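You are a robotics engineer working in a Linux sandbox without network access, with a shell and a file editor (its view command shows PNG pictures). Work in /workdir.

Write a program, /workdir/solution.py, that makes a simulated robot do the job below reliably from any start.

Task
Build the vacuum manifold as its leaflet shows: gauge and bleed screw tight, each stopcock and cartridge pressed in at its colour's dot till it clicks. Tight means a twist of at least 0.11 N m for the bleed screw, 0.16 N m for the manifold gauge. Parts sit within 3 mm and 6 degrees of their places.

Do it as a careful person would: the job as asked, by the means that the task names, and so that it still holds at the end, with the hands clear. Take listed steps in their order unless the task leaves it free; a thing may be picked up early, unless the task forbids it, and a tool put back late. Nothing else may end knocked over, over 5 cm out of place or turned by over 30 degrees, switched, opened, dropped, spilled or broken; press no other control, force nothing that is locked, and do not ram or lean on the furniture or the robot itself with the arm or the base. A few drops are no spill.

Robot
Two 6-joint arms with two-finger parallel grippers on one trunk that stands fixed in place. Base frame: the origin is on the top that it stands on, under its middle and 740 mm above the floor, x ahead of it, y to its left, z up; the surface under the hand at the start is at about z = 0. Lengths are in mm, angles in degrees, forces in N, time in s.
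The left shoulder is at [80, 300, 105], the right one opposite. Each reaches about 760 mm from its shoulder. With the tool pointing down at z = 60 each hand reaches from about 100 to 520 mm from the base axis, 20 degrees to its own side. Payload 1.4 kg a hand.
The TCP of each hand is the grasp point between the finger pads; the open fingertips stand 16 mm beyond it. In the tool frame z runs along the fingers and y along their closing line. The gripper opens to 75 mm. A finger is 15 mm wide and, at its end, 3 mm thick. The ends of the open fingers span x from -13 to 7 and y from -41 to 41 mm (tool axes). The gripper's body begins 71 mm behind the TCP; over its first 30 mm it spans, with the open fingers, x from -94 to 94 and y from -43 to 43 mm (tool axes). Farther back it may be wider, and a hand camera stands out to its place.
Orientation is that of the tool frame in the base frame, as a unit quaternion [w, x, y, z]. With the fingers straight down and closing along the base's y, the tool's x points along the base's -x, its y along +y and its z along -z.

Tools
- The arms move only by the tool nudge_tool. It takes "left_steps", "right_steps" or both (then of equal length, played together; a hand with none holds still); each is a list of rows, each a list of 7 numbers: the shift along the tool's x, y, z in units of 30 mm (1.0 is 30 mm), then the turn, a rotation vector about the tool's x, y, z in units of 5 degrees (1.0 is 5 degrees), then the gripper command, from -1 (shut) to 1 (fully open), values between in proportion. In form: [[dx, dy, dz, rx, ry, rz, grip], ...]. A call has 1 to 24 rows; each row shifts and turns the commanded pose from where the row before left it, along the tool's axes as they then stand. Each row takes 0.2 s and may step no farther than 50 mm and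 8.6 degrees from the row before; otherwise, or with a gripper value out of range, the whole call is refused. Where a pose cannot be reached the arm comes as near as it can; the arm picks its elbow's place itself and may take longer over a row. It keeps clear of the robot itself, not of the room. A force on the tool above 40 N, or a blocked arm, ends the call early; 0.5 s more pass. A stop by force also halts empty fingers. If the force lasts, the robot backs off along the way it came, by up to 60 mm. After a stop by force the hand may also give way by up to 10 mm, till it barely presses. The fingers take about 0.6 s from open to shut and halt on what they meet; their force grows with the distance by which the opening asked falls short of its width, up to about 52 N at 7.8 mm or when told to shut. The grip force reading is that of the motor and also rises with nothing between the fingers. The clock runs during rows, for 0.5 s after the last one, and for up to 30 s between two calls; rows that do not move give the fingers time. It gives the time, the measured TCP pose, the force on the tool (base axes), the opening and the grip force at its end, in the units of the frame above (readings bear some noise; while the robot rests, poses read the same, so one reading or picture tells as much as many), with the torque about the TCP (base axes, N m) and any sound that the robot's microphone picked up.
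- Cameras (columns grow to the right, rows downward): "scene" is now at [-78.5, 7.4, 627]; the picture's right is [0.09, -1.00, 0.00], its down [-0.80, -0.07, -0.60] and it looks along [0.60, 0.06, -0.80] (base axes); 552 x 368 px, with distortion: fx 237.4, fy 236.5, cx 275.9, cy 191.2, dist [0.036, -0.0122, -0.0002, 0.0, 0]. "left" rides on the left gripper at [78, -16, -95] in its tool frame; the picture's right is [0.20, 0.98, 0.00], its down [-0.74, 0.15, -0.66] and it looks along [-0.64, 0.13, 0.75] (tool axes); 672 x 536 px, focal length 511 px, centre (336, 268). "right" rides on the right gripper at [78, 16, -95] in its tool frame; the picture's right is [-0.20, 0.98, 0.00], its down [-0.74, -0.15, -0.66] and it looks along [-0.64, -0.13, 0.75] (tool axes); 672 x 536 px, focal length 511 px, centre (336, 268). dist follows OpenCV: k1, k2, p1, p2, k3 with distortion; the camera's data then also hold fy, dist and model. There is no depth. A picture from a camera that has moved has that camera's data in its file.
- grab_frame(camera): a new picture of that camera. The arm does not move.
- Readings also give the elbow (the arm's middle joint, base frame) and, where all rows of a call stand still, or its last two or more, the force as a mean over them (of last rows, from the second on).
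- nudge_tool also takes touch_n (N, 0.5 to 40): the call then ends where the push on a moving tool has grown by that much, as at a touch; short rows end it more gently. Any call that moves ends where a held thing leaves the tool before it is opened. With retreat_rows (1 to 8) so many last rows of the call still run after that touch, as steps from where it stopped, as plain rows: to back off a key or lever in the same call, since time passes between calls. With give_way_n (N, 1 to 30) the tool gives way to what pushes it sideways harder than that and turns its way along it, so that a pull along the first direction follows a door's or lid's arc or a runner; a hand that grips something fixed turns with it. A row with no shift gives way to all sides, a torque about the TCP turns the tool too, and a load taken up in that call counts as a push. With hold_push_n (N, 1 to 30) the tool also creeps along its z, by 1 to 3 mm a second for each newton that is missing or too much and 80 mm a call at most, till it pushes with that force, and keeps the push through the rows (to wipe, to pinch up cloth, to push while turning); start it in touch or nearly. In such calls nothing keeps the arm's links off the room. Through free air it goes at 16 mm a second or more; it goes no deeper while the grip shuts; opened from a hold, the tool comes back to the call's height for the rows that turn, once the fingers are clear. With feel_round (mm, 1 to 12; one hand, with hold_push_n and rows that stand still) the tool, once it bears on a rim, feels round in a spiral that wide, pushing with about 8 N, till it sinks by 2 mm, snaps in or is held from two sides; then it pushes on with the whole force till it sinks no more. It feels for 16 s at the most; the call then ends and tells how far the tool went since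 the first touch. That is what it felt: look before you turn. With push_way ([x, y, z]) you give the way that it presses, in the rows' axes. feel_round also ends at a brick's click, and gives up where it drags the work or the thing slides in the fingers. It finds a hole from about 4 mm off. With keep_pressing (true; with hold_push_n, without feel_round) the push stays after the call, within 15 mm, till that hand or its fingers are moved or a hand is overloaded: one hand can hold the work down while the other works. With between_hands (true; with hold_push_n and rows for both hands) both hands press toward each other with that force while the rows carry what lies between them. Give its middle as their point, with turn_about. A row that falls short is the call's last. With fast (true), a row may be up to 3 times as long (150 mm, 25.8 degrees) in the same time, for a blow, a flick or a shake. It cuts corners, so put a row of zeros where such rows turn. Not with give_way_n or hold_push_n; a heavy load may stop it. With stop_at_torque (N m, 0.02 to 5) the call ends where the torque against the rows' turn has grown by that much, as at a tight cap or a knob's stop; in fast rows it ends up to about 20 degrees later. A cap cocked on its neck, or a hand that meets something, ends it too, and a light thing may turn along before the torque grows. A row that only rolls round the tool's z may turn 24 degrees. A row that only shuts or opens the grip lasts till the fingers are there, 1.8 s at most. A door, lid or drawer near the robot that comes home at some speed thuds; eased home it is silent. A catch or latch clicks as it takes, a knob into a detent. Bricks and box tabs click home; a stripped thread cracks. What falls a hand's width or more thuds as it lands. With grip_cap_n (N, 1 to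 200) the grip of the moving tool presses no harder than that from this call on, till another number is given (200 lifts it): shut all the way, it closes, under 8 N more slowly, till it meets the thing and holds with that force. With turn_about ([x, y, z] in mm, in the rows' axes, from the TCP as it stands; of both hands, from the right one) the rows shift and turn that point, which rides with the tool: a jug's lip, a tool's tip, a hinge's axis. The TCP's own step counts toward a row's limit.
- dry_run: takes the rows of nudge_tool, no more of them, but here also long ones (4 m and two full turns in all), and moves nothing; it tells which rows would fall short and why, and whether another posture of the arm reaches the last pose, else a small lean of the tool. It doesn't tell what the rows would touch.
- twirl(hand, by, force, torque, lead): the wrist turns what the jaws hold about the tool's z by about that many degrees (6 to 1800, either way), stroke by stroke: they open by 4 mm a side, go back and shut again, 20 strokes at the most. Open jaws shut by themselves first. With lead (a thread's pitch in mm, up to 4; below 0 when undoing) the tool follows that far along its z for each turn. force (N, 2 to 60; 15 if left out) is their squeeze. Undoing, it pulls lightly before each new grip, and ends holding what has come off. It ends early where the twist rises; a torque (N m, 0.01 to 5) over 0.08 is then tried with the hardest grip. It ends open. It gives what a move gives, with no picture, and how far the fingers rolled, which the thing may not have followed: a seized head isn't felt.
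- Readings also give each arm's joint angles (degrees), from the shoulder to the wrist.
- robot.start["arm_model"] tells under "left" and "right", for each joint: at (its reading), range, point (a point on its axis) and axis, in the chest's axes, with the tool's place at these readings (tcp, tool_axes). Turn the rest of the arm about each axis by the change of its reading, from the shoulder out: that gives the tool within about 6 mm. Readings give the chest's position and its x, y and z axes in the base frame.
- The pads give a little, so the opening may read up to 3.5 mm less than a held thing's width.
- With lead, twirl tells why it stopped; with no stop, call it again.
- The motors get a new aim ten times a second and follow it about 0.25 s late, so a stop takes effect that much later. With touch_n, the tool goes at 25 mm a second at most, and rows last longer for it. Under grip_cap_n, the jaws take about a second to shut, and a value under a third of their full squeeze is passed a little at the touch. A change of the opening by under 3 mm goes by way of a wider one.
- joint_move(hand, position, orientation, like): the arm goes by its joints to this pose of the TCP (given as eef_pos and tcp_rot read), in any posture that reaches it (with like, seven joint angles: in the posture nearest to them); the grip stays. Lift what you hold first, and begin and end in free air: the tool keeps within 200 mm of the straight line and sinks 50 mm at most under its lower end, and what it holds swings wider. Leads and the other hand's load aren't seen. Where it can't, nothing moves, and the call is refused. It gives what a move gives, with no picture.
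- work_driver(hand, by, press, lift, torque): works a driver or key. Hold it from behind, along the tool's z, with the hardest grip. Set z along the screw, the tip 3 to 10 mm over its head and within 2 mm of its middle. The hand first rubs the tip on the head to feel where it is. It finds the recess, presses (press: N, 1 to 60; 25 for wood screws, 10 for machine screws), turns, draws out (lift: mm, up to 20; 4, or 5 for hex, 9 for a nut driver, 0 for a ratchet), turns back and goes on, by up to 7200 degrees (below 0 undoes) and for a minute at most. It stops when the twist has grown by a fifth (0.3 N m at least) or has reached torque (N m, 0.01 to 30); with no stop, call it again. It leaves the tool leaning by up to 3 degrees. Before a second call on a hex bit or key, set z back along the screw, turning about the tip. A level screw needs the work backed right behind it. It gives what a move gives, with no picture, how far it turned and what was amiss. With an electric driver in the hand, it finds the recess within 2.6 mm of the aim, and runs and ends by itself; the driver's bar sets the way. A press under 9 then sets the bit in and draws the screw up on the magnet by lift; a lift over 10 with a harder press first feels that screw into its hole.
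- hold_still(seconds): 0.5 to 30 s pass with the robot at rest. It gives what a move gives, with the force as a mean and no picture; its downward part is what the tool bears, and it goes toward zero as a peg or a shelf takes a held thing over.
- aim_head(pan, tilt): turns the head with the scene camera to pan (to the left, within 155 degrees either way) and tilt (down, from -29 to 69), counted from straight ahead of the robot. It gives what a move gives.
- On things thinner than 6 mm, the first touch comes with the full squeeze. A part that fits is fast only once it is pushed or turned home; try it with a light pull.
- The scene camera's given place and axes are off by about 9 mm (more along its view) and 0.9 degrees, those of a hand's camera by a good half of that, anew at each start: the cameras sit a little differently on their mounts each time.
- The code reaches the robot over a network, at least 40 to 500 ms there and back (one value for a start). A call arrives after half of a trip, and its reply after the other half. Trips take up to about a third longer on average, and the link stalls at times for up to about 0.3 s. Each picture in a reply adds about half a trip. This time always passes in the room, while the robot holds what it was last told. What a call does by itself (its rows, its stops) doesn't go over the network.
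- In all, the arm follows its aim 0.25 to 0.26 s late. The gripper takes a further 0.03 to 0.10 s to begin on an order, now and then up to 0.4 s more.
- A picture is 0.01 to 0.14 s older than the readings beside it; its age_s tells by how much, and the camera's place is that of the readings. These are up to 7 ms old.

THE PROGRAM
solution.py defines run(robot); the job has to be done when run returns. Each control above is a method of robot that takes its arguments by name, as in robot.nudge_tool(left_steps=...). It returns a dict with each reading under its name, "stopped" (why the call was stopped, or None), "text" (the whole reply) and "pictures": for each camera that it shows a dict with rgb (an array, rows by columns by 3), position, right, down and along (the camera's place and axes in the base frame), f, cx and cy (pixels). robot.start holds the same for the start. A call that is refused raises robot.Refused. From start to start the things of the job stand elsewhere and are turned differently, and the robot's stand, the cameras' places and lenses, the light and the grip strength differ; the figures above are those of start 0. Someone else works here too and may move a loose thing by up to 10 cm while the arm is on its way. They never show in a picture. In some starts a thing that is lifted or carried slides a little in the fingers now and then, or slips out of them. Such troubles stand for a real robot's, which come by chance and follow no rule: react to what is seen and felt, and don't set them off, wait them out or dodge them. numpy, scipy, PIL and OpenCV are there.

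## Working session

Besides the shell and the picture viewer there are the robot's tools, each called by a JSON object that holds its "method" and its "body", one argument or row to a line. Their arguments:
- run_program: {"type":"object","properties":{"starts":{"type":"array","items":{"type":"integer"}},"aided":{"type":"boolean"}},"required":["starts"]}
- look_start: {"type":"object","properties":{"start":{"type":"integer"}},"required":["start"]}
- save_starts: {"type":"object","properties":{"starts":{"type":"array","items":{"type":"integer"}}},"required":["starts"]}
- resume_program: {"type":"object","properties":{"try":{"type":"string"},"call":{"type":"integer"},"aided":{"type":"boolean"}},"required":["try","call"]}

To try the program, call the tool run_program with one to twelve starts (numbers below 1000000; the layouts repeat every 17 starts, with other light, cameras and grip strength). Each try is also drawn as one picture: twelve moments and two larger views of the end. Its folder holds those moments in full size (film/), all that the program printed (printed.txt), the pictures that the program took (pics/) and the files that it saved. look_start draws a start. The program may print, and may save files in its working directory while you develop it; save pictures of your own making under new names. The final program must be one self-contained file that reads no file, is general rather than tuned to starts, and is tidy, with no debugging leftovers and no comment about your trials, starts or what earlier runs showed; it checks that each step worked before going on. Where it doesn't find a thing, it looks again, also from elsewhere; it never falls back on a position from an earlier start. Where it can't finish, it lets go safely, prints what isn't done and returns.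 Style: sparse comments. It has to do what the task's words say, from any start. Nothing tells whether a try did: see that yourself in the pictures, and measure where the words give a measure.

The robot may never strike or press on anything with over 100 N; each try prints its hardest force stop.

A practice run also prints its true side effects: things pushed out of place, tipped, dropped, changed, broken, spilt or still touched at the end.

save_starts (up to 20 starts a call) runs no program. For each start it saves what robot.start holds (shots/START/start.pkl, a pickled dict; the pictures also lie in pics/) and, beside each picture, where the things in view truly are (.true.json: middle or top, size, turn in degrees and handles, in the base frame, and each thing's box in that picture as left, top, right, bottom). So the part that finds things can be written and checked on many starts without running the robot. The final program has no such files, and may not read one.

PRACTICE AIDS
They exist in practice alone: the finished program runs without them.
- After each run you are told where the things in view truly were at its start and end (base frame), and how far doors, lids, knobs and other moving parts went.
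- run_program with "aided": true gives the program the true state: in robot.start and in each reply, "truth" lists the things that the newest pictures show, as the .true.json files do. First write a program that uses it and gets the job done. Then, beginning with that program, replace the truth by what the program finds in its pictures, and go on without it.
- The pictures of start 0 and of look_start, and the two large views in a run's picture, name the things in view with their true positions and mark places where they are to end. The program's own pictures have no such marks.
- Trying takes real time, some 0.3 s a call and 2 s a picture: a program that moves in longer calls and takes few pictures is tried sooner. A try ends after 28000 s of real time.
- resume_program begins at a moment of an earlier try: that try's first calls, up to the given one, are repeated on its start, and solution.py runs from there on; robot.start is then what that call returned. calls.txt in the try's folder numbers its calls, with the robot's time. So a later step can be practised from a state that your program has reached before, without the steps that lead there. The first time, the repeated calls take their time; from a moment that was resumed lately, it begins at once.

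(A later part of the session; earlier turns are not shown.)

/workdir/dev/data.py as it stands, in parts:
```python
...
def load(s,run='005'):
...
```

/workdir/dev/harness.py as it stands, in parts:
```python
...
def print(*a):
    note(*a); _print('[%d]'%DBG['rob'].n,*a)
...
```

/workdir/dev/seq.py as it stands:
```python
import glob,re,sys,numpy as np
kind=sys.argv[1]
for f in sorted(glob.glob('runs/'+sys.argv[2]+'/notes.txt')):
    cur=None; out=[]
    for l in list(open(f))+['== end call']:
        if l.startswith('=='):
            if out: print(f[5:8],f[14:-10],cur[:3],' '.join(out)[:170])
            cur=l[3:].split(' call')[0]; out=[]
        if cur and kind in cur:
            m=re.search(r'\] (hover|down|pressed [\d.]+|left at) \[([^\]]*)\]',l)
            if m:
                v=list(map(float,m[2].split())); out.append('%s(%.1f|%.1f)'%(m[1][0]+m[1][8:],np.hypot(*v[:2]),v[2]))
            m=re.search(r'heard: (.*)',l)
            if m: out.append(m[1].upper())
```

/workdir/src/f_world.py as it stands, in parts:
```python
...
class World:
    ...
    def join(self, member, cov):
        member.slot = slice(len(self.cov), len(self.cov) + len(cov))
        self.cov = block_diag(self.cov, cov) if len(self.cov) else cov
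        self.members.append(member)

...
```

{"method": "run_program", "body": {
  "starts": [100,103,104,108,88,89,90,91,92,93,94,95],
  "aided": true
}}

```text
start 100: the program ran to its end; ended at 1310 s after 631 calls; force stops 0; side effects: none; picture: runs/025_start100/film.png
truly, at the start (base frame, mm): manifold base middle [259.0, 24.0, 9.0], turned -90.0 degrees; vial insert middle [137.0, 26.0, 9.0], turned -107.0 degrees; amber vial middle [292.0, 283.0, 32.0], turned -98.0 degrees; amber vial middle [284.0, 231.0, 32.0], turned -98.0 degrees; amber vial middle [339.0, 276.0, 32.0], turned -98.0 degrees; amber vial middle [332.0, 225.0, 32.0], turned -98.0 degrees; manifold chamber middle [457.0, 30.0, 37.0], turned -96.0 degrees; manifold lid middle [354.0, 21.0, 9.0], turned -89.0 degrees; bleed screw middle [228.0, 292.0, 26.0], turned -98.0 degrees; manifold gauge middle [221.0, 240.0, 33.0], turned -98.0 degrees; red stopcock middle [284.0, -192.0, 31.0], turned -110.0 degrees; yellow stopcock middle [201.0, -162.0, 31.0], turned -110.0 degrees; green stopcock middle [325.0, -207.0, 31.0], turned -110.0 degrees; blue stopcock middle [242.0, -177.0, 31.0], turned -110.0 degrees; red cartridge middle [230.0, -224.0, 40.0], turned -110.0 degrees; yellow cartridge middle [313.0, -253.0, 40.0], turned -110.0 degrees
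truly, at the end (base frame, mm): manifold base middle [259.0, 24.0, 9.0], turned -90.0 degrees; vial insert middle [259.0, 68.0, 20.0], turned -90.0 degrees; amber vial middle [259.0, 49.0, 39.0], turned 180.0 degrees; amber vial middle [258.0, 14.0, 39.0], turned -150.0 degrees; amber vial middle [259.0, 121.0, 39.0], turned 179.0 degrees; amber vial middle [259.0, 86.0, 39.0], turned -160.0 degrees; manifold chamber middle [259.0, 23.0, 48.0], turned -91.0 degrees; manifold lid middle [258.0, 22.0, 87.0], turned -91.0 degrees; bleed screw middle [258.0, -27.0, 99.0], turned 149.0 degrees; manifold gauge middle [257.0, -76.0, 107.0], turned 179.0 degrees; red stopcock middle [255.0, 121.0, 98.0], turned -90.0 degrees; yellow stopcock middle [254.0, 85.0, 98.0], turned -90.0 degrees; green stopcock middle [254.0, 49.0, 98.0], turned -91.0 degrees; blue stopcock middle [254.0, 13.0, 98.0], turned -90.0 degrees; red cartridge middle [259.0, 121.0, 148.0], turned -120.0 degrees; yellow cartridge middle [259.0, 85.0, 148.0], turned -30.0 degrees
[55] the right arm fell short; trying again
[631] all done

start 103: the program ran to its end; ended at 1311 s after 640 calls; force stops 0; side effects: none; picture: runs/025_start103/film.png
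truly, at the start (base frame, mm): manifold base middle [295.0, -52.0, 9.0], turned -91.0 degrees; vial insert middle [185.0, -59.0, 9.0], turned -79.0 degrees; amber vial middle [280.0, 239.0, 32.0], turned -126.0 degrees; amber vial middle [250.0, 197.0, 32.0], turned -126.0 degrees; amber vial middle [319.0, 211.0, 32.0], turned -126.0 degrees; amber vial middle [289.0, 169.0, 32.0], turned -126.0 degrees; manifold chamber middle [499.0, -116.0, 37.0], turned -91.0 degrees; manifold lid middle [395.0, -51.0, 9.0], turned -86.0 degrees; bleed screw middle [228.0, 276.0, 26.0], turned -126.0 degrees; manifold gauge middle [198.0, 234.0, 33.0], turned -126.0 degrees; red stopcock middle [345.0, -290.0, 31.0], turned -102.0 degrees; yellow stopcock middle [259.0, -271.0, 31.0], turned -102.0 degrees; green stopcock middle [387.0, -299.0, 31.0], turned -102.0 degrees; blue stopcock middle [302.0, -280.0, 31.0], turned -102.0 degrees; red cartridge middle [296.0, -328.0, 40.0], turned -102.0 degrees; yellow cartridge middle [382.0, -347.0, 40.0], turned -102.0 degrees
truly, at the end (base frame, mm): manifold base middle [294.0, -52.0, 9.0], turned -91.0 degrees; vial insert middle [296.0, -7.0, 20.0], turned -91.0 degrees; amber vial middle [296.0, -24.0, 39.0], turned 169.0 degrees; amber vial middle [295.0, -60.0, 39.0], turned -151.0 degrees; amber vial middle [298.0, 47.0, 39.0], turned 169.0 degrees; amber vial middle [297.0, 12.0, 39.0], turned 179.0 degrees; manifold chamber middle [294.0, -53.0, 48.0], turned -91.0 degrees; manifold lid middle [294.0, -53.0, 87.0], turned -91.0 degrees; bleed screw middle [293.0, -102.0, 99.0], turned 138.0 degrees; manifold gauge middle [292.0, -151.0, 107.0], turned 119.0 degrees; red stopcock middle [291.0, 46.0, 98.0], turned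 -91.0 degrees; yellow stopcock middle [290.0, 10.0, 98.0], turned -90.0 degrees; green stopcock middle [290.0, -26.0, 98.0], turned -91.0 degrees; blue stopcock middle [289.0, -62.0, 98.0], turned -90.0 degrees; red cartridge middle [296.0, 46.0, 148.0], turned -51.0 degrees; yellow cartridge middle [295.0, 10.0, 148.0], turned -1.0 degrees
[640] all done

start 104: the program ran to its end; ended at 1251 s after 621 calls; force stops 0; side effects: none; picture: runs/025_start104/film.png
truly, at the start (base frame, mm): manifold base middle [260.0, 24.0, 9.0], turned -91.0 degrees; vial insert middle [159.0, -46.0, 9.0], turned -71.0 degrees; amber vial middle [302.0, 333.0, 32.0], turned -88.0 degrees; amber vial middle [304.0, 281.0, 32.0], turned -88.0 degrees; amber vial middle [350.0, 335.0, 32.0], turned -88.0 degrees; amber vial middle [352.0, 283.0, 32.0], turned -88.0 degrees; manifold chamber middle [460.0, 10.0, 37.0], turned -87.0 degrees; manifold lid middle [367.0, 80.0, 9.0], turned -85.0 degrees; bleed screw middle [238.0, 331.0, 26.0], turned -88.0 degrees; manifold gauge middle [240.0, 279.0, 33.0], turned -88.0 degrees; red stopcock middle [270.0, -219.0, 31.0], turned -110.0 degrees; yellow stopcock middle [187.0, -189.0, 31.0], turned -110.0 degrees; green stopcock middle [311.0, -234.0, 31.0], turned -110.0 degrees; blue stopcock middle [228.0, -204.0, 31.0], turned -110.0 degrees; red cartridge middle [216.0, -251.0, 40.0], turned -110.0 degrees; yellow cartridge middle [299.0, -281.0, 40.0], turned -110.0 degrees
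truly, at the end (base frame, mm): manifold base middle [260.0, 24.0, 9.0], turned -91.0 degrees; vial insert middle [261.0, 69.0, 20.0], turned -91.0 degrees; amber vial middle [260.0, 50.0, 39.0], turned -180.0 degrees; amber vial middle [260.0, 14.0, 39.0], turned -141.0 degrees; amber vial middle [261.0, 123.0, 39.0], turned 179.0 degrees; amber vial middle [261.0, 86.0, 39.0], turned 179.0 degrees; manifold chamber middle [260.0, 24.0, 48.0], turned -92.0 degrees; manifold lid middle [260.0, 23.0, 87.0], turned -92.0 degrees; bleed screw middle [259.0, -26.0, 99.0], turned 148.0 degrees; manifold gauge middle [257.0, -75.0, 107.0], turned 179.0 degrees; red stopcock middle [259.0, 122.0, 98.0], turned -92.0 degrees; yellow stopcock middle [258.0, 86.0, 98.0], turned -92.0 degrees; green stopcock middle [256.0, 50.0, 98.0], turned -92.0 degrees; blue stopcock middle [255.0, 14.0, 98.0], turned -92.0 degrees; red cartridge middle [263.0, 122.0, 148.0], turned -121.0 degrees; yellow cartridge middle [262.0, 86.0, 148.0], turned -31.0 degrees
[621] all done

start 108: the program ran to its end; ended at 1272 s after 633 calls; force stops 0; side effects: none; picture: runs/025_start108/film.png
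truly, at the start (base frame, mm): manifold base middle [313.0, 14.0, 9.0], turned -91.0 degrees; vial insert middle [196.0, 54.0, 9.0], turned -77.0 degrees; amber vial middle [434.0, 281.0, 32.0], turned -100.0 degrees; amber vial middle [425.0, 230.0, 32.0], turned -100.0 degrees; amber vial middle [481.0, 273.0, 32.0], turned -100.0 degrees; amber vial middle [472.0, 221.0, 32.0], turned -100.0 degrees; manifold chamber middle [502.0, 56.0, 37.0], turned -95.0 degrees; manifold lid middle [405.0, -36.0, 9.0], turned -91.0 degrees; bleed screw middle [371.0, 292.0, 26.0], turned -100.0 degrees; manifold gauge middle [362.0, 241.0, 33.0], turned -100.0 degrees; red stopcock middle [365.0, -218.0, 31.0], turned -92.0 degrees; yellow stopcock middle [277.0, -216.0, 31.0], turned -92.0 degrees; green stopcock middle [408.0, -219.0, 31.0], turned -92.0 degrees; blue stopcock middle [321.0, -217.0, 31.0], turned -92.0 degrees; red cartridge middle [324.0, -265.0, 40.0], turned -92.0 degrees; yellow cartridge middle [412.0, -267.0, 40.0], turned -92.0 degrees
truly, at the end (base frame, mm): manifold base middle [313.0, 14.0, 9.0], turned -91.0 degrees; vial insert middle [313.0, 59.0, 20.0], turned -91.0 degrees; manifold chamber middle [313.0, 14.0, 48.0], turned -91.0 degrees; manifold lid middle [314.0, 14.0, 87.0], turned -91.0 degrees; bleed screw middle [313.0, -35.0, 99.0], turned 149.0 degrees; manifold gauge middle [312.0, -84.0, 107.0], turned -141.0 degrees; red stopcock middle [311.0, 113.0, 98.0], turned -91.0 degrees; yellow stopcock middle [310.0, 77.0, 98.0], turned -91.0 degrees; green stopcock middle [310.0, 41.0, 98.0], turned -91.0 degrees; blue stopcock middle [309.0, 5.0, 98.0], turned -91.0 degrees; red cartridge middle [315.0, 113.0, 148.0], turned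 -40.0 degrees; yellow cartridge middle [315.0, 77.0, 148.0], turned -30.0 degrees; green cartridge middle [314.0, 41.0, 148.0], turned 9.0 degrees; blue cartridge middle [314.0, 5.0, 148.0], turned -21.0 degrees; cartridge stand middle [346.0, -241.0, 14.0], turned -92.0 degrees; vial stand middle [421.0, 257.0, 11.0], turned -100.0 degrees
[633] all done

start 88: the program ran to its end; ended at 1265 s after 618 calls; force stops 0; side effects: none; picture: runs/025_start88/film.png
truly, at the start (base frame, mm): manifold base middle [297.0, 13.0, 9.0], turned -89.0 degrees; vial insert middle [170.0, -12.0, 9.0], turned -85.0 degrees; amber vial middle [330.0, 324.0, 32.0], turned -63.0 degrees; amber vial middle [354.0, 277.0, 32.0], turned -63.0 degrees; amber vial middle [373.0, 345.0, 32.0], turned -63.0 degrees; amber vial middle [397.0, 299.0, 32.0], turned -63.0 degrees; manifold chamber middle [504.0, 15.0, 37.0], turned -87.0 degrees; manifold lid middle [405.0, 11.0, 9.0], turned -98.0 degrees; bleed screw middle [273.0, 295.0, 26.0], turned -63.0 degrees; manifold gauge middle [297.0, 248.0, 33.0], turned -63.0 degrees; red stopcock middle [317.0, -232.0, 31.0], turned -75.0 degrees; yellow stopcock middle [232.0, -255.0, 31.0], turned -75.0 degrees; green stopcock middle [359.0, -221.0, 31.0], turned -75.0 degrees; blue stopcock middle [274.0, -244.0, 31.0], turned -75.0 degrees; red cartridge middle [291.0, -289.0, 40.0], turned -75.0 degrees; yellow cartridge middle [376.0, -266.0, 40.0], turned -75.0 degrees
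truly, at the end (base frame, mm): manifold base middle [297.0, 13.0, 9.0], turned -89.0 degrees; vial insert middle [298.0, 58.0, 20.0], turned -89.0 degrees; amber vial middle [298.0, 40.0, 39.0], turned -179.0 degrees; amber vial middle [298.0, 5.0, 39.0], turned -139.0 degrees; amber vial middle [297.0, 113.0, 39.0], turned -19.0 degrees; amber vial middle [297.0, 76.0, 39.0], turned -149.0 degrees; manifold chamber middle [297.0, 13.0, 48.0], turned -89.0 degrees; manifold lid middle [298.0, 13.0, 87.0], turned -90.0 degrees; bleed screw middle [298.0, -36.0, 99.0], turned -60.0 degrees; manifold gauge middle [298.0, -85.0, 107.0], turned -109.0 degrees; red stopcock middle [293.0, 112.0, 98.0], turned -89.0 degrees; yellow stopcock middle [293.0, 76.0, 98.0], turned -88.0 degrees; green stopcock middle [293.0, 40.0, 98.0], turned -89.0 degrees; blue stopcock middle [293.0, 4.0, 98.0], turned -89.0 degrees; red cartridge middle [297.0, 112.0, 148.0], turned -9.0 degrees; yellow cartridge middle [298.0, 76.0, 148.0], turned 2.0 degrees
[618] all done

start 89: the program ran to its end; ended at 1351 s after 668 calls; force stops 0; side effects: none; picture: runs/025_start89/film.png
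truly, at the start (base frame, mm): manifold base middle [305.0, -53.0, 9.0], turned -87.0 degrees; vial insert middle [197.0, -2.0, 9.0], turned -93.0 degrees; amber vial middle [358.0, 229.0, 32.0], turned -85.0 degrees; amber vial middle [362.0, 177.0, 32.0], turned -85.0 degrees; amber vial middle [406.0, 232.0, 32.0], turned -85.0 degrees; amber vial middle [410.0, 181.0, 32.0], turned -85.0 degrees; manifold chamber middle [520.0, -112.0, 37.0], turned -93.0 degrees; manifold lid middle [412.0, -8.0, 9.0], turned -93.0 degrees; bleed screw middle [294.0, 223.0, 26.0], turned -85.0 degrees; manifold gauge middle [299.0, 172.0, 33.0], turned -85.0 degrees; red stopcock middle [331.0, -252.0, 31.0], turned -75.0 degrees; yellow stopcock middle [246.0, -275.0, 31.0], turned -75.0 degrees; green stopcock middle [373.0, -240.0, 31.0], turned -75.0 degrees; blue stopcock middle [288.0, -263.0, 31.0], turned -75.0 degrees; red cartridge middle [305.0, -309.0, 40.0], turned -75.0 degrees; yellow cartridge middle [390.0, -285.0, 40.0], turned -75.0 degrees
truly, at the end (base frame, mm): manifold base middle [305.0, -53.0, 9.0], turned -87.0 degrees; vial insert middle [303.0, -7.0, 20.0], turned -87.0 degrees; amber vial middle [303.0, -25.0, 39.0], turned -156.0 degrees; amber vial middle [305.0, -61.0, 39.0], turned -126.0 degrees; amber vial middle [300.0, 46.0, 39.0], turned -157.0 degrees; amber vial middle [302.0, 10.0, 39.0], turned -17.0 degrees; manifold chamber middle [304.0, -52.0, 48.0], turned -87.0 degrees; manifold lid middle [304.0, -52.0, 87.0], turned -87.0 degrees; bleed screw middle [307.0, -101.0, 99.0], turned -67.0 degrees; manifold gauge middle [309.0, -150.0, 107.0], turned -117.0 degrees; red stopcock middle [295.0, 47.0, 98.0], turned -88.0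 degrees; yellow stopcock middle [296.0, 11.0, 98.0], turned -87.0 degrees; green stopcock middle [298.0, -25.0, 98.0], turned -87.0 degrees; blue stopcock middle [300.0, -61.0, 98.0], turned -87.0 degrees; red cartridge middle [299.0, 47.0, 148.0], turned -16.0 degrees; yellow cartridge middle [301.0, 11.0, 148.0], turned 4.0 degrees
[668] all done

start 90: the program ran to its end; ended at 1521 s after 694 calls; force stops 0; side effects: none; picture: runs/025_start90/film.png
truly, at the start (base frame, mm): manifold base middle [314.0, 25.0, 9.0], turned -91.0 degrees; vial insert middle [197.0, -3.0, 9.0], turned -81.0 degrees; amber vial middle [315.0, 282.0, 32.0], turned -121.0 degrees; amber vial middle [288.0, 237.0, 32.0], turned -121.0 degrees; amber vial middle [356.0, 257.0, 32.0], turned -121.0 degrees; amber vial middle [329.0, 212.0, 32.0], turned -121.0 degrees; manifold chamber middle [498.0, -30.0, 37.0], turned -84.0 degrees; manifold lid middle [412.0, 20.0, 9.0], turned -90.0 degrees; bleed screw middle [260.0, 314.0, 26.0], turned -121.0 degrees; manifold gauge middle [233.0, 270.0, 33.0], turned -121.0 degrees; red stopcock middle [329.0, -241.0, 31.0], turned -104.0 degrees; yellow stopcock middle [243.0, -219.0, 31.0], turned -104.0 degrees; green stopcock middle [371.0, -252.0, 31.0], turned -104.0 degrees; blue stopcock middle [286.0, -230.0, 31.0], turned -104.0 degrees; red cartridge middle [278.0, -278.0, 40.0], turned -104.0 degrees; yellow cartridge middle [364.0, -299.0, 40.0], turned -104.0 degrees
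truly, at the end (base frame, mm): manifold base middle [314.0, 25.0, 9.0], turned -91.0 degrees; vial insert middle [315.0, 70.0, 20.0], turned -91.0 degrees; manifold chamber middle [314.0, 25.0, 48.0], turned -91.0 degrees; manifold lid middle [314.0, 26.0, 87.0], turned -91.0 degrees; bleed screw middle [313.0, -23.0, 99.0], turned 159.0 degrees; manifold gauge middle [312.0, -72.0, 107.0], turned -122.0 degrees; red stopcock middle [312.0, 125.0, 98.0], turned -91.0 degrees; yellow stopcock middle [311.0, 89.0, 98.0], turned -91.0 degrees; green stopcock middle [310.0, 53.0, 98.0], turned -92.0 degrees; blue stopcock middle [309.0, 17.0, 98.0], turned -92.0 degrees; red cartridge middle [316.0, 124.0, 148.0], turned -12.0 degrees; yellow cartridge middle [316.0, 88.0, 148.0], turned -21.0 degrees; green cartridge middle [315.0, 53.0, 148.0], turned -91.0 degrees; blue cartridge middle [314.0, 17.0, 148.0], turned -22.0 degrees; cartridge stand middle [306.0, -260.0, 14.0], turned -104.0 degrees; vial stand middle [295.0, 263.0, 11.0], turned -121.0 degrees
[215] the chamber slipped out of the left hand; trying again
[694] all done

start 91: the program ran to its end; ended at 1412 s after 652 calls; force stops 0; side effects: none; picture: runs/025_start91/film.png
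truly, at the start (base frame, mm): manifold base middle [313.0, 14.0, 9.0], turned -91.0 degrees; vial insert middle [196.0, 54.0, 9.0], turned -77.0 degrees; amber vial middle [434.0, 281.0, 32.0], turned -100.0 degrees; amber vial middle [425.0, 230.0, 32.0], turned -100.0 degrees; amber vial middle [481.0, 273.0, 32.0], turned -100.0 degrees; amber vial middle [472.0, 221.0, 32.0], turned -100.0 degrees; manifold chamber middle [502.0, 56.0, 37.0], turned -95.0 degrees; manifold lid middle [405.0, -36.0, 9.0], turned -91.0 degrees; bleed screw middle [371.0, 292.0, 26.0], turned -100.0 degrees; manifold gauge middle [362.0, 241.0, 33.0], turned -100.0 degrees; red stopcock middle [365.0, -218.0, 31.0], turned -92.0 degrees; yellow stopcock middle [277.0, -216.0, 31.0], turned -92.0 degrees; green stopcock middle [408.0, -219.0, 31.0], turned -92.0 degrees; blue stopcock middle [321.0, -217.0, 31.0], turned -92.0 degrees; red cartridge middle [324.0, -265.0, 40.0], turned -92.0 degrees; yellow cartridge middle [412.0, -267.0, 40.0], turned -92.0 degrees
truly, at the end (base frame, mm): manifold base middle [313.0, 14.0, 9.0], turned -91.0 degrees; vial insert middle [314.0, 60.0, 20.0], turned -91.0 degrees; amber vial middle [314.0, 43.0, 39.0], turned 169.0 degrees; amber vial middle [314.0, 6.0, 39.0], turned -130.0 degrees; amber vial middle [314.0, 114.0, 39.0], turned 169.0 degrees; amber vial middle [314.0, 79.0, 39.0], turned 169.0 degrees; manifold chamber middle [313.0, 14.0, 48.0], turned -91.0 degrees; manifold lid middle [314.0, 14.0, 87.0], turned -91.0 degrees; bleed screw middle [313.0, -35.0, 99.0], turned 149.0 degrees; manifold gauge middle [312.0, -84.0, 107.0], turned -141.0 degrees; red stopcock middle [311.0, 113.0, 98.0], turned -91.0 degrees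; yellow stopcock middle [310.0, 77.0, 98.0], turned -91.0 degrees; green stopcock middle [310.0, 41.0, 98.0], turned -91.0 degrees; blue stopcock middle [309.0, 5.0, 98.0], turned -91.0 degrees; red cartridge middle [315.0, 113.0, 148.0], turned -41.0 degrees; yellow cartridge middle [315.0, 77.0, 148.0], turned -21.0 degrees
[652] all done

start 92: the program ran to its end; ended at 1425 s after 635 calls; force stops 0; side effects: none; picture: runs/025_start92/film.png
truly, at the start (base frame, mm): manifold base middle [314.0, -4.0, 9.0], turned -91.0 degrees; vial insert middle [189.0, 33.0, 9.0], turned -81.0 degrees; amber vial middle [385.0, 273.0, 32.0], turned -104.0 degrees; amber vial middle [372.0, 223.0, 32.0], turned -104.0 degrees; amber vial middle [431.0, 261.0, 32.0], turned -104.0 degrees; amber vial middle [418.0, 211.0, 32.0], turned -104.0 degrees; manifold chamber middle [506.0, 3.0, 37.0], turned -80.0 degrees; manifold lid middle [412.0, -8.0, 9.0], turned -91.0 degrees; bleed screw middle [323.0, 289.0, 26.0], turned -104.0 degrees; manifold gauge middle [310.0, 239.0, 33.0], turned -104.0 degrees; red stopcock middle [292.0, -275.0, 31.0], turned -55.0 degrees; yellow stopcock middle [220.0, -326.0, 31.0], turned -55.0 degrees; green stopcock middle [328.0, -249.0, 31.0], turned -55.0 degrees; blue stopcock middle [256.0, -300.0, 31.0], turned -55.0 degrees; red cartridge middle [287.0, -337.0, 40.0], turned -55.0 degrees; yellow cartridge middle [359.0, -286.0, 40.0], turned -55.0 degrees
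truly, at the end (base frame, mm): manifold base middle [314.0, -4.0, 9.0], turned -91.0 degrees; vial insert middle [315.0, 42.0, 20.0], turned -92.0 degrees; amber vial middle [313.0, -11.0, 39.0], turned -140.0 degrees; amber vial middle [317.0, 95.0, 39.0], turned -51.0 degrees; amber vial middle [316.0, 60.0, 39.0], turned 179.0 degrees; manifold chamber middle [314.0, -3.0, 48.0], turned -91.0 degrees; manifold lid middle [315.0, -2.0, 87.0], turned -91.0 degrees; bleed screw middle [314.0, -51.0, 99.0], turned 138.0 degrees; manifold gauge middle [313.0, -100.0, 107.0], turned -141.0 degrees; red stopcock middle [313.0, 97.0, 98.0], turned -91.0 degrees; yellow stopcock middle [312.0, 61.0, 98.0], turned -91.0 degrees; green stopcock middle [311.0, 25.0, 98.0], turned -91.0 degrees; blue stopcock middle [310.0, -11.0, 98.0], turned -91.0 degrees; red cartridge middle [317.0, 96.0, 148.0], turned -21.0 degrees; yellow cartridge middle [317.0, 60.0, 148.0], turned -1.0 degrees; green cartridge middle [316.0, 24.0, 148.0], turned 79.0 degrees
[635] all done

start 93: the program ran to its end; ended at 1262 s after 607 calls; force stops 0; side effects: none; picture: runs/025_start93/film.png
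truly, at the start (base frame, mm): manifold base middle [300.0, -24.0, 9.0], turned -91.0 degrees; vial insert middle [182.0, -5.0, 9.0], turned -62.0 degrees; amber vial middle [258.0, 247.0, 32.0], turned -79.0 degrees; amber vial middle [268.0, 196.0, 32.0], turned -79.0 degrees; amber vial middle [305.0, 256.0, 32.0], turned -79.0 degrees; amber vial middle [315.0, 205.0, 32.0], turned -79.0 degrees; manifold chamber middle [517.0, -30.0, 37.0], turned -92.0 degrees; manifold lid middle [411.0, -3.0, 9.0], turned -87.0 degrees; bleed screw middle [195.0, 234.0, 26.0], turned -79.0 degrees; manifold gauge middle [205.0, 183.0, 33.0], turned -79.0 degrees; red stopcock middle [339.0, -227.0, 31.0], turned -107.0 degrees; yellow stopcock middle [255.0, -200.0, 31.0], turned -107.0 degrees; green stopcock middle [381.0, -240.0, 31.0], turned -107.0 degrees; blue stopcock middle [297.0, -213.0, 31.0], turned -107.0 degrees; red cartridge middle [287.0, -261.0, 40.0], turned -107.0 degrees; yellow cartridge middle [371.0, -287.0, 40.0], turned -107.0 degrees
truly, at the end (base frame, mm): manifold base middle [300.0, -24.0, 9.0], turned -91.0 degrees; vial insert middle [301.0, 20.0, 20.0], turned -91.0 degrees; manifold chamber middle [300.0, -24.0, 48.0], turned -91.0 degrees; manifold lid middle [300.0, -24.0, 87.0], turned -91.0 degrees; bleed screw middle [298.0, -73.0, 99.0], turned -21.0 degrees; manifold gauge middle [297.0, -122.0, 107.0], turned -151.0 degrees; red stopcock middle [298.0, 75.0, 98.0], turned -91.0 degrees; yellow stopcock middle [297.0, 39.0, 98.0], turned -92.0 degrees; green stopcock middle [296.0, 3.0, 98.0], turned -90.0 degrees; blue stopcock middle [295.0, -33.0, 98.0], turned -91.0 degrees; red cartridge middle [302.0, 75.0, 148.0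], turned -51.0 degrees; yellow cartridge middle [301.0, 39.0, 148.0], turned -21.0 degrees; green cartridge middle [300.0, 3.0, 148.0], turned 0.0 degrees; blue cartridge middle [300.0, -33.0, 148.0], turned -31.0 degrees; cartridge stand middle [315.0, -244.0, 14.0], turned -107.0 degrees; white wiper roller middle [406.0, 387.0, 33.0], turned -90.0 degrees
[51] the insert has been moved by 87 mm
[51] the way to the insert has changed; trying again
[607] all done

start 94: the program ran to its end; ended at 1389 s after 683 calls; force stops 0; side effects: none; picture: runs/025_start94/film.png
truly, at the start (base frame, mm): manifold base middle [317.0, -37.0, 9.0], turned -88.0 degrees; vial insert middle [205.0, -82.0, 9.0], turned -60.0 degrees; amber vial middle [303.0, 233.0, 32.0], turned -105.0 degrees; amber vial middle [289.0, 183.0, 32.0], turned -105.0 degrees; amber vial middle [349.0, 220.0, 32.0], turned -105.0 degrees; amber vial middle [336.0, 170.0, 32.0], turned -105.0 degrees; manifold chamber middle [512.0, -43.0, 37.0], turned -81.0 degrees; manifold lid middle [412.0, -30.0, 9.0], turned -90.0 degrees; bleed screw middle [241.0, 250.0, 26.0], turned -105.0 degrees; manifold gauge middle [227.0, 200.0, 33.0], turned -105.0 degrees; red stopcock middle [492.0, -220.0, 31.0], turned -92.0 degrees; yellow stopcock middle [404.0, -218.0, 31.0], turned -92.0 degrees; green stopcock middle [536.0, -221.0, 31.0], turned -92.0 degrees; blue stopcock middle [448.0, -219.0, 31.0], turned -92.0 degrees; red cartridge middle [451.0, -267.0, 40.0], turned -92.0 degrees; yellow cartridge middle [539.0, -269.0, 40.0], turned -92.0 degrees
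truly, at the end (base frame, mm): manifold base middle [317.0, -37.0, 9.0], turned -88.0 degrees; vial insert middle [316.0, 8.0, 20.0], turned -88.0 degrees; amber vial middle [316.0, -9.0, 39.0], turned -179.0 degrees; manifold chamber middle [317.0, -38.0, 48.0], turned -89.0 degrees; manifold lid middle [317.0, -38.0, 87.0], turned -89.0 degrees; bleed screw middle [318.0, -87.0, 99.0], turned 140.0 degrees; manifold gauge middle [319.0, -136.0, 107.0], turned -179.0 degrees; red stopcock middle [311.0, 61.0, 98.0], turned -89.0 degrees; yellow stopcock middle [311.0, 25.0, 98.0], turned -89.0 degrees; green stopcock middle [312.0, -11.0, 98.0], turned -89.0 degrees; blue stopcock middle [313.0, -47.0, 98.0], turned -89.0 degrees; red cartridge middle [315.0, 61.0, 148.0], turned -39.0 degrees; yellow cartridge middle [316.0, 25.0, 148.0], turned -9.0 degrees; green cartridge middle [317.0, -11.0, 148.0], turned -9.0 degrees; blue cartridge middle [317.0, -47.0, 148.0], turned -8.0 degrees; vial stand middle [288.0, 210.0, 11.0], turned -105.0 degrees
[184] the vial 4 does not sit in its place yet; trying again
[683] all done

start 95: the program ran to its end; ended at 1405 s after 658 calls; force stops 0; side effects: none; picture: runs/025_start95/film.png
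truly, at the start (base frame, mm): manifold base middle [253.0, 30.0, 9.0], turned -88.0 degrees; vial insert middle [139.0, -48.0, 9.0], turned -80.0 degrees; amber vial middle [275.0, 324.0, 32.0], turned -53.0 degrees; amber vial middle [306.0, 283.0, 32.0], turned -53.0 degrees; amber vial middle [313.0, 353.0, 32.0], turned -53.0 degrees; amber vial middle [344.0, 312.0, 32.0], turned -53.0 degrees; manifold chamber middle [459.0, -77.0, 37.0], turned -90.0 degrees; manifold lid middle [361.0, 33.0, 9.0], turned -92.0 degrees; bleed screw middle [224.0, 285.0, 26.0], turned -53.0 degrees; manifold gauge middle [256.0, 244.0, 33.0], turned -53.0 degrees; red stopcock middle [312.0, -174.0, 31.0], turned -105.0 degrees; yellow stopcock middle [227.0, -151.0, 31.0], turned -105.0 degrees; green stopcock middle [354.0, -185.0, 31.0], turned -105.0 degrees; blue stopcock middle [269.0, -162.0, 31.0], turned -105.0 degrees; red cartridge middle [261.0, -210.0, 40.0], turned -105.0 degrees; yellow cartridge middle [347.0, -232.0, 40.0], turned -105.0 degrees
truly, at the end (base frame, mm): manifold base middle [253.0, 30.0, 9.0], turned -88.0 degrees; vial insert middle [252.0, 75.0, 20.0], turned -88.0 degrees; manifold chamber middle [253.0, 31.0, 48.0], turned -89.0 degrees; manifold lid middle [252.0, 31.0, 87.0], turned -89.0 degrees; bleed screw middle [254.0, -18.0, 99.0], turned -59.0 degrees; manifold gauge middle [255.0, -67.0, 107.0], turned -140.0 degrees; red stopcock middle [246.0, 130.0, 98.0], turned -89.0 degrees; yellow stopcock middle [247.0, 94.0, 98.0], turned -87.0 degrees; green stopcock middle [247.0, 58.0, 98.0], turned -88.0 degrees; blue stopcock middle [248.0, 22.0, 98.0], turned -87.0 degrees; red cartridge middle [250.0, 130.0, 148.0],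 turned -38.0 degrees; yellow cartridge middle [251.0, 94.0, 148.0], turned -27.0 degrees; green cartridge middle [252.0, 58.0, 148.0], turned -88.0 degrees; blue cartridge middle [253.0, 22.0, 148.0], turned -27.0 degrees; vial stand middle [284.0, 298.0, 11.0], turned -53.0 degrees; cartridge stand middle [289.0, -192.0, 14.0], turned -105.0 degrees
[658] all done
```

```bash
cd /workdir; cat > dev/end.py <<'E'
import pickle,glob,sys,re,numpy as np
for r in sorted(glob.glob('/workdir/runs/'+sys.argv[1])):
    log=pickle.load(open(r+'/log.pkl','rb'))[0]; T={}; snd=[]
    for n,name,k,rep in log:
        for t in rep.get('truth') or []: T[t['name']]=t
        for h in re.findall('^heard: (.*)',rep['text'],re.M): snd.append(f'{n}:{h}')
    print(r[-12:],' '.join('%s%s %g/%g'%(c[0],p[0],T[f'{c} {p}']['centre'][2],T[f'{c} {p}'].get('tilt',0)) for p in('stopcock','cartridge') for c in('red','yellow','green','blue')) if T else '')
    print('     ',' '.join(snd))
E
python dev/end.py '025*'; python - <<'E'
import pickle
log=pickle.load(open('/workdir/runs/025_start95/log.pkl','rb'))[0]
T={}
for n,name,k,rep in log:
    for t in rep.get('truth') or []: T[t['name']]=t
for n in('bleed screw','manifold gauge','red stopcock','red cartridge'): print(T[n])
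E
```

```text
025_start100 rs 98/0 ys 98/0 gs 98/0 bs 98/0 rc 148/0 yc 148/0 gc 40/0 bc 40/0
      438:snap 467:snap 491:snap 517:snap 545:snap 569:snap 597:snap 625:snap
025_start103 rs 98/0 ys 98/0 gs 98/0 bs 98/0 rc 148/0 yc 148/0 gc 148/0 bc 40/0
      451:snap 478:snap 504:snap 530:snap 556:snap 581:snap 610:snap 634:snap
025_start104 rs 98/0 ys 98/0 gs 98/0 bs 98/0 rc 148/0 yc 148/1 gc 148/0 bc 40/0
      424:snap 453:snap 480:snap 505:snap 531:snap 555:snap 589:snap 615:snap
025_start108 rs 98/0 ys 98/0 gs 98/0 bs 98/0 rc 148/0 yc 148/0 gc 148/0 bc 148/0
      435:snap 465:snap 491:snap 518:snap 545:snap 569:snap 597:snap 627:snap
/025_start88 rs 98/0 ys 98/0 gs 98/0 bs 98/0 rc 148/0 yc 148/2 gc 148/0 bc 40/0
      428:snap 455:snap 477:snap 503:snap 527:snap 559:snap 584:snap 612:snap
/025_start89 rs 98/0 ys 98/0 gs 98/0 bs 98/0 rc 148/0 yc 148/0 gc 40/0 bc 40/0
      440:snap 441:pop 455:snap 481:snap 482:pop 494:snap 520:snap 543:snap 574:snap 606:snap 634:snap 662:snap
/025_start90 rs 98/0 ys 98/0 gs 98/0 bs 98/0 rc 148/0 yc 148/0 gc 148/0 bc 148/0
      495:snap 523:snap 551:snap 581:snap 607:snap 631:snap 655:snap 688:snap
/025_start91 rs 98/0 ys 98/0 gs 98/0 bs 98/0 rc 148/0 yc 148/0 gc 148/0 bc 148/1
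      451:snap 477:snap 501:snap 529:snap 560:snap 588:snap 618:snap 646:snap
/025_start92 rs 98/0 ys 98/0 gs 98/0 bs 98/0 rc 148/0 yc 148/0 gc 148/0 bc 40/0
      443:snap 468:snap 491:snap 515:snap 545:snap 571:snap 598:snap 629:snap
/025_start93 rs 98/0 ys 98/0 gs 98/0 bs 98/0 rc 148/0 yc 148/1 gc 148/0 bc 148/1
      426:snap 449:snap 474:snap 499:snap 524:snap 547:snap 577:snap 601:snap
/025_start94 rs 98/0 ys 98/0 gs 98/0 bs 98/0 rc 148/0 yc 148/1 gc 148/0 bc 148/0
      492:snap 515:snap 541:snap 564:snap 597:snap 627:snap 650:snap 677:snap
/025_start95 rs 98/0 ys 98/0 gs 98/0 bs 98/0 rc 148/0 yc 148/0 gc 148/0 bc 148/1
      455:snap 484:snap 510:snap 539:snap 566:snap 592:snap 619:snap 652:snap
{'name': 'bleed screw', 'centre': [254.0, -18.0, 99.0], 'size': [22.0, 22.0, 25.0], 'yaw': -59.0, 'tilt': 0, 'foot_top_z': [86.0, 111.0]}
{'name': 'manifold gauge', 'centre': [255.0, -67.0, 107.0], 'size': [42.0, 42.0, 41.0], 'yaw': -140.0, 'tilt': 0, 'foot_top_z': [86.0, 127.0]}
{'name': 'red stopcock', 'centre': [246.0, 130.0, 98.0], 'size': [14.0, 25.0, 47.0], 'yaw': -89.0, 'tilt': 0, 'foot_top_z': [74.0, 121.0]}
{'name': 'red cartridge', 'centre': [250.0, 130.0, 148.0], 'size': [21.0, 21.0, 71.0], 'yaw': -38.0, 'tilt': 0, 'foot_top_z': [112.0, 183.0]}
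```

```bash
cd /workdir; python dev/seq.py stopcock '025*' | cut -c1-230; python dev/seq.py screw '025*' | cut -c1-200; python dev/seq.py gauge '025*' | cut -c1-200
```

```text
025 100 red h(1.0|24.3) h(1.0|22.3) h(0.6|21.6) d(0.2|18.7) p3.5(2.5|10.7) SNAP p13(3.8|-2.4) l(0.3|0.1)
025 100 yel h(1.2|24.7) h(1.5|20.0) h(0.5|24.6) d(1.3|16.9) SNAP p13(3.2|-3.5) l(0.5|0.2)
025 100 gre h(0.8|21.9) h(0.1|23.4) d(1.4|18.0) SNAP p13(3.2|-2.0) l(0.3|0.2)
025 100 blu h(0.9|22.8) h(0.3|22.6) d(0.4|17.7) SNAP p13(1.6|-2.1) l(0.2|0.2)
025 103 red h(1.4|24.9) h(1.7|23.8) h(0.9|21.1) d(0.6|15.9) SNAP p13(2.0|-2.2) l(0.1|-0.3)
025 103 yel h(0.9|23.3) h(1.6|22.0) h(0.9|22.3) d(0.2|19.6) p3.5(1.7|15.2) SNAP p13(2.3|-1.7) l(0.1|-0.1)
025 103 gre h(0.8|26.0) h(0.5|24.9) d(0.6|16.5) SNAP p13(1.9|-1.2) l(0.4|-0.5)
025 103 blu h(0.9|22.9) h(0.7|23.1) d(0.4|17.3) SNAP p13(0.5|-1.6) l(0.4|-0.4)
025 104 red h(1.5|25.5) h(1.3|21.1) h(0.7|24.4) d(1.4|18.4) SNAP p13(3.8|-3.1) l(0.7|0.6)
025 104 yel h(0.9|24.7) h(0.7|23.5) d(0.9|17.3) SNAP p13(2.8|-0.3) l(0.7|0.7)
025 104 gre h(1.6|24.4) h(0.8|21.6) d(0.6|17.9) SNAP p13(2.5|-1.8) l(0.4|0.5)
025 104 blu h(0.4|24.0) d(0.5|17.9) SNAP p13(2.2|-1.8) l(0.4|0.5)
025 108 red h(1.8|21.0) h(0.6|21.5) d(1.5|17.3) SNAP p13(4.6|-3.1) l(0.8|0.6)
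025 108 yel h(1.6|25.8) h(0.6|23.8) d(0.9|17.5) SNAP p13(3.5|-2.4) l(0.6|0.5)
025 108 gre h(1.2|26.6) h(0.7|23.0) d(0.9|17.6) SNAP p13(2.4|-1.6) l(0.4|0.6)
025 108 blu h(1.1|24.2) h(1.3|23.2) h(0.8|23.0) d(0.7|19.4) p3.5(1.8|13.2) SNAP p13(2.7|-1.3) l(0.4|0.6)
025 88 red h(0.1|23.8) d(0.6|16.6) SNAP p13(3.5|-2.9) l(0.4|0.3)
025 88 yel h(1.8|24.7) h(0.4|21.4) d(0.7|18.2) SNAP p13(2.4|-2.5) l(0.1|0.3)
025 88 gre h(0.3|23.6) d(0.9|18.5) SNAP p13(2.4|-2.1) l(0.2|-0.1)
025 88 blu h(0.9|24.6) h(0.6|23.0) d(1.0|17.8) SNAP p13(2.6|-1.8) l(0.2|0.0)
025 89 red h(1.6|22.7) h(0.8|20.3) d(0.8|19.3) p3.5(1.8|14.7) SNAP p13(2.7|-1.2) POP l(0.2|1.0) SNAP p13(1.3|-0.7)
025 89 yel h(0.5|25.7) d(0.7|17.1) SNAP p13(2.2|-1.3) POP l(0.2|0.0) SNAP p13(1.3|-1.2)
025 89 gre h(0.6|25.1) d(0.7|17.5) SNAP p13(1.9|-1.0) l(0.3|0.2)
025 89 blu h(0.4|26.2) d(1.2|18.0) SNAP p13(1.7|-1.0) l(0.4|0.2)
025 90 red h(1.6|22.9) h(1.1|19.9) h(0.6|21.5) d(0.9|15.9) SNAP p13(3.3|-3.2) l(0.6|0.5)
025 90 yel h(0.8|25.4) h(1.9|20.5) h(0.7|23.7) d(1.6|16.6) SNAP p13(3.7|-1.9) l(0.3|0.3)
025 90 gre h(2.0|23.8) h(1.7|22.3) h(0.7|23.1) d(1.6|18.8) p3.5(3.1|13.7) SNAP p13(4.4|-1.4) l(0.6|0.5)
025 90 blu h(0.9|24.9) h(1.1|22.7) h(1.3|23.1) h(2.1|20.0) d(1.0|13.4) SNAP p13(2.7|-1.2) l(0.2|0.0)
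025 91 red h(0.4|24.7) d(0.5|20.1) p3.5(3.0|13.9) SNAP p13(4.4|-2.8) l(0.8|0.5)
025 91 yel h(0.7|24.3) h(0.7|21.8) d(0.6|20.5) p3.5(2.0|17.0) SNAP p13(2.5|-2.3) l(0.5|0.5)
025 91 gre h(0.6|24.2) d(1.1|18.1) SNAP p13(2.3|-1.6) l(0.3|0.3)
025 91 blu h(2.5|22.8) h(1.3|22.6) h(1.5|22.7) h(1.7|23.1) d(1.0|16.5) SNAP p13(2.6|-1.5) l(0.4|0.4)
025 92 red h(0.8|23.0) h(0.9|20.6) h(0.6|22.1) d(0.5|14.2) SNAP p13(3.3|-2.0) l(0.4|0.3)
025 92 yel h(1.0|23.6) h(0.4|22.3) d(0.7|17.3) SNAP p13(2.1|-1.5) l(0.2|0.1)
025 92 gre h(0.5|24.3) d(0.5|17.2) SNAP p13(1.8|-1.9) l(0.2|0.2)
025 92 blu h(0.6|24.1) d(1.0|17.7) SNAP p13(2.4|-1.3) l(0.4|0.6)
025 93 red h(0.7|23.6) d(1.4|16.3) SNAP p13(2.1|-2.7) l(0.2|0.2)
025 93 yel h(0.6|24.5) d(0.5|17.1) SNAP p13(2.5|-2.7) l(0.3|0.3)
025 93 gre h(1.3|23.4) h(0.4|21.8) d(0.7|17.7) SNAP p13(0.5|-2.5) l(0.1|0.0)
025 93 blu h(0.1|25.0) d(0.3|17.6) SNAP p13(0.9|-1.8) l(0.3|0.2)
025 94 red h(0.6|27.4) d(0.9|16.1) SNAP p13(3.5|-2.1) l(0.4|0.4)
025 94 yel h(0.5|23.9) d(0.3|16.9) SNAP p13(2.1|-1.4) l(0.1|0.1)
025 94 gre h(0.7|22.8) h(1.6|19.5) d(0.6|18.7) p3.5(2.9|14.5) SNAP p13(4.4|-1.8) l(0.6|0.5)
025 94 blu h(0.6|25.7) d(0.9|15.4) SNAP p13(2.3|-1.0) l(0.2|0.3)
025 95 red h(1.4|20.9) h(2.3|21.2) h(0.9|20.7) d(2.4|19.0) p3.5(2.8|13.4) SNAP p13(4.5|-3.0) l(0.5|0.3)
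025 95 yel h(0.9|21.3) h(1.4|24.6) h(1.0|22.3) d(0.6|16.4) SNAP p13(2.4|-2.1) l(0.2|-0.3)
025 95 gre h(1.8|22.4) h(0.8|20.9) d(0.5|20.3) p3.5(1.5|18.3) SNAP p13(2.0|-1.9) l(0.2|-0.3)
025 95 blu h(0.7|24.8) h(0.9|22.0) h(1.2|21.3) h(1.5|22.6) d(0.6|18.5) SNAP p13(0.9|-2.0) l(0.3|-0.3)
025 100 scr h(0.4|9.2) d(0.5|1.2) p4(0.1|0.6) l(0.4|0.4) l(0.4|0.3)
025 103 scr h(1.2|7.1) d(0.8|2.0) p4(1.1|1.3) l(0.1|0.7) l(0.9|-0.2)
025 104 scr h(1.7|8.8) h(0.2|9.8) d(0.8|0.7) p4(0.7|0.2) l(0.4|0.4) l(0.3|0.8)
025 108 scr h(0.3|8.0) d(0.5|2.2) p4(0.7|1.7) l(0.1|0.7) l(0.2|0.7)
025 88 scr h(0.4|8.6) d(0.3|1.7) p4(0.4|0.7) l(0.3|0.5) l(0.6|0.2)
025 89 scr h(1.4|7.5) h(1.2|5.0) d(0.7|2.0) p4(0.8|1.0) l(0.1|0.8) l(1.3|0.5)
025 90 scr h(1.3|6.2) d(1.4|1.5) p4(1.4|0.6) l(0.3|0.5) l(0.3|0.4)
025 91 scr h(1.8|6.1) h(1.2|6.6) d(1.2|2.1) p4(1.4|1.9) l(0.2|0.8) l(0.3|0.5)
025 92 scr h(0.4|8.4) d(0.1|1.8) p4(0.3|0.9) l(0.4|0.4) l(0.0|0.4)
025 93 scr h(0.5|9.1) d(1.0|2.0) p4(0.5|1.0) l(0.4|0.6) l(0.2|0.5)
025 94 scr h(0.2|6.8) d(0.7|1.7) p4(0.9|0.7) l(0.2|0.5) l(0.2|0.3)
025 95 scr h(1.5|8.4) h(0.8|8.1) d(0.4|1.5) p4(0.2|0.8) l(0.2|0.5) l(0.9|0.2)
025 100 gau h(0.3|8.5) d(1.1|0.6) p4(0.8|-0.2) l(0.6|0.1) l(0.0|-0.3)
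025 103 gau h(0.9|3.5) d(1.2|0.6) p4(1.4|-1.1) l(0.6|0.0) l(0.7|-0.0)
025 104 gau h(1.1|10.8) d(1.2|0.7) p4(1.3|-0.5) l(0.8|0.1) l(0.1|-0.0)
025 108 gau h(0.8|7.4) d(1.2|3.2) p4(1.0|-0.4) l(0.5|0.1) l(0.3|0.1)
025 88 gau h(1.5|11.0) h(1.2|7.5) d(0.4|0.7) p4(0.6|-1.0) l(0.3|0.1) l(0.4|0.4)
025 89 gau h(2.7|6.1) h(1.2|8.4) d(0.3|2.5) p4(0.4|-0.6) l(0.6|0.1) l(0.4|-0.1)
025 90 gau h(1.4|8.9) h(1.2|10.1) d(1.1|1.0) p4(1.0|-0.6) l(0.4|0.1) l(0.2|0.2)
025 91 gau h(0.8|8.5) d(0.4|2.3) p4(0.4|-0.3) l(0.2|0.1) l(0.3|0.4)
025 92 gau h(0.3|8.8) d(0.8|3.1) p4(0.5|-0.6) l(0.3|0.0) l(0.2|0.6)
025 93 gau h(0.4|9.4) d(0.8|1.6) p4(0.2|-0.4) l(0.3|0.1) l(0.5|0.1)
025 94 gau h(1.3|8.8) h(1.6|6.0) h(0.7|13.6) d(1.1|2.4) p4(1.2|-0.2) l(0.3|0.1) l(0.4|0.1)
025 95 gau h(0.5|10.5) d(0.6|1.9) p4(1.1|0.1) l(0.5|0.4) l(0.6|0.1)
```

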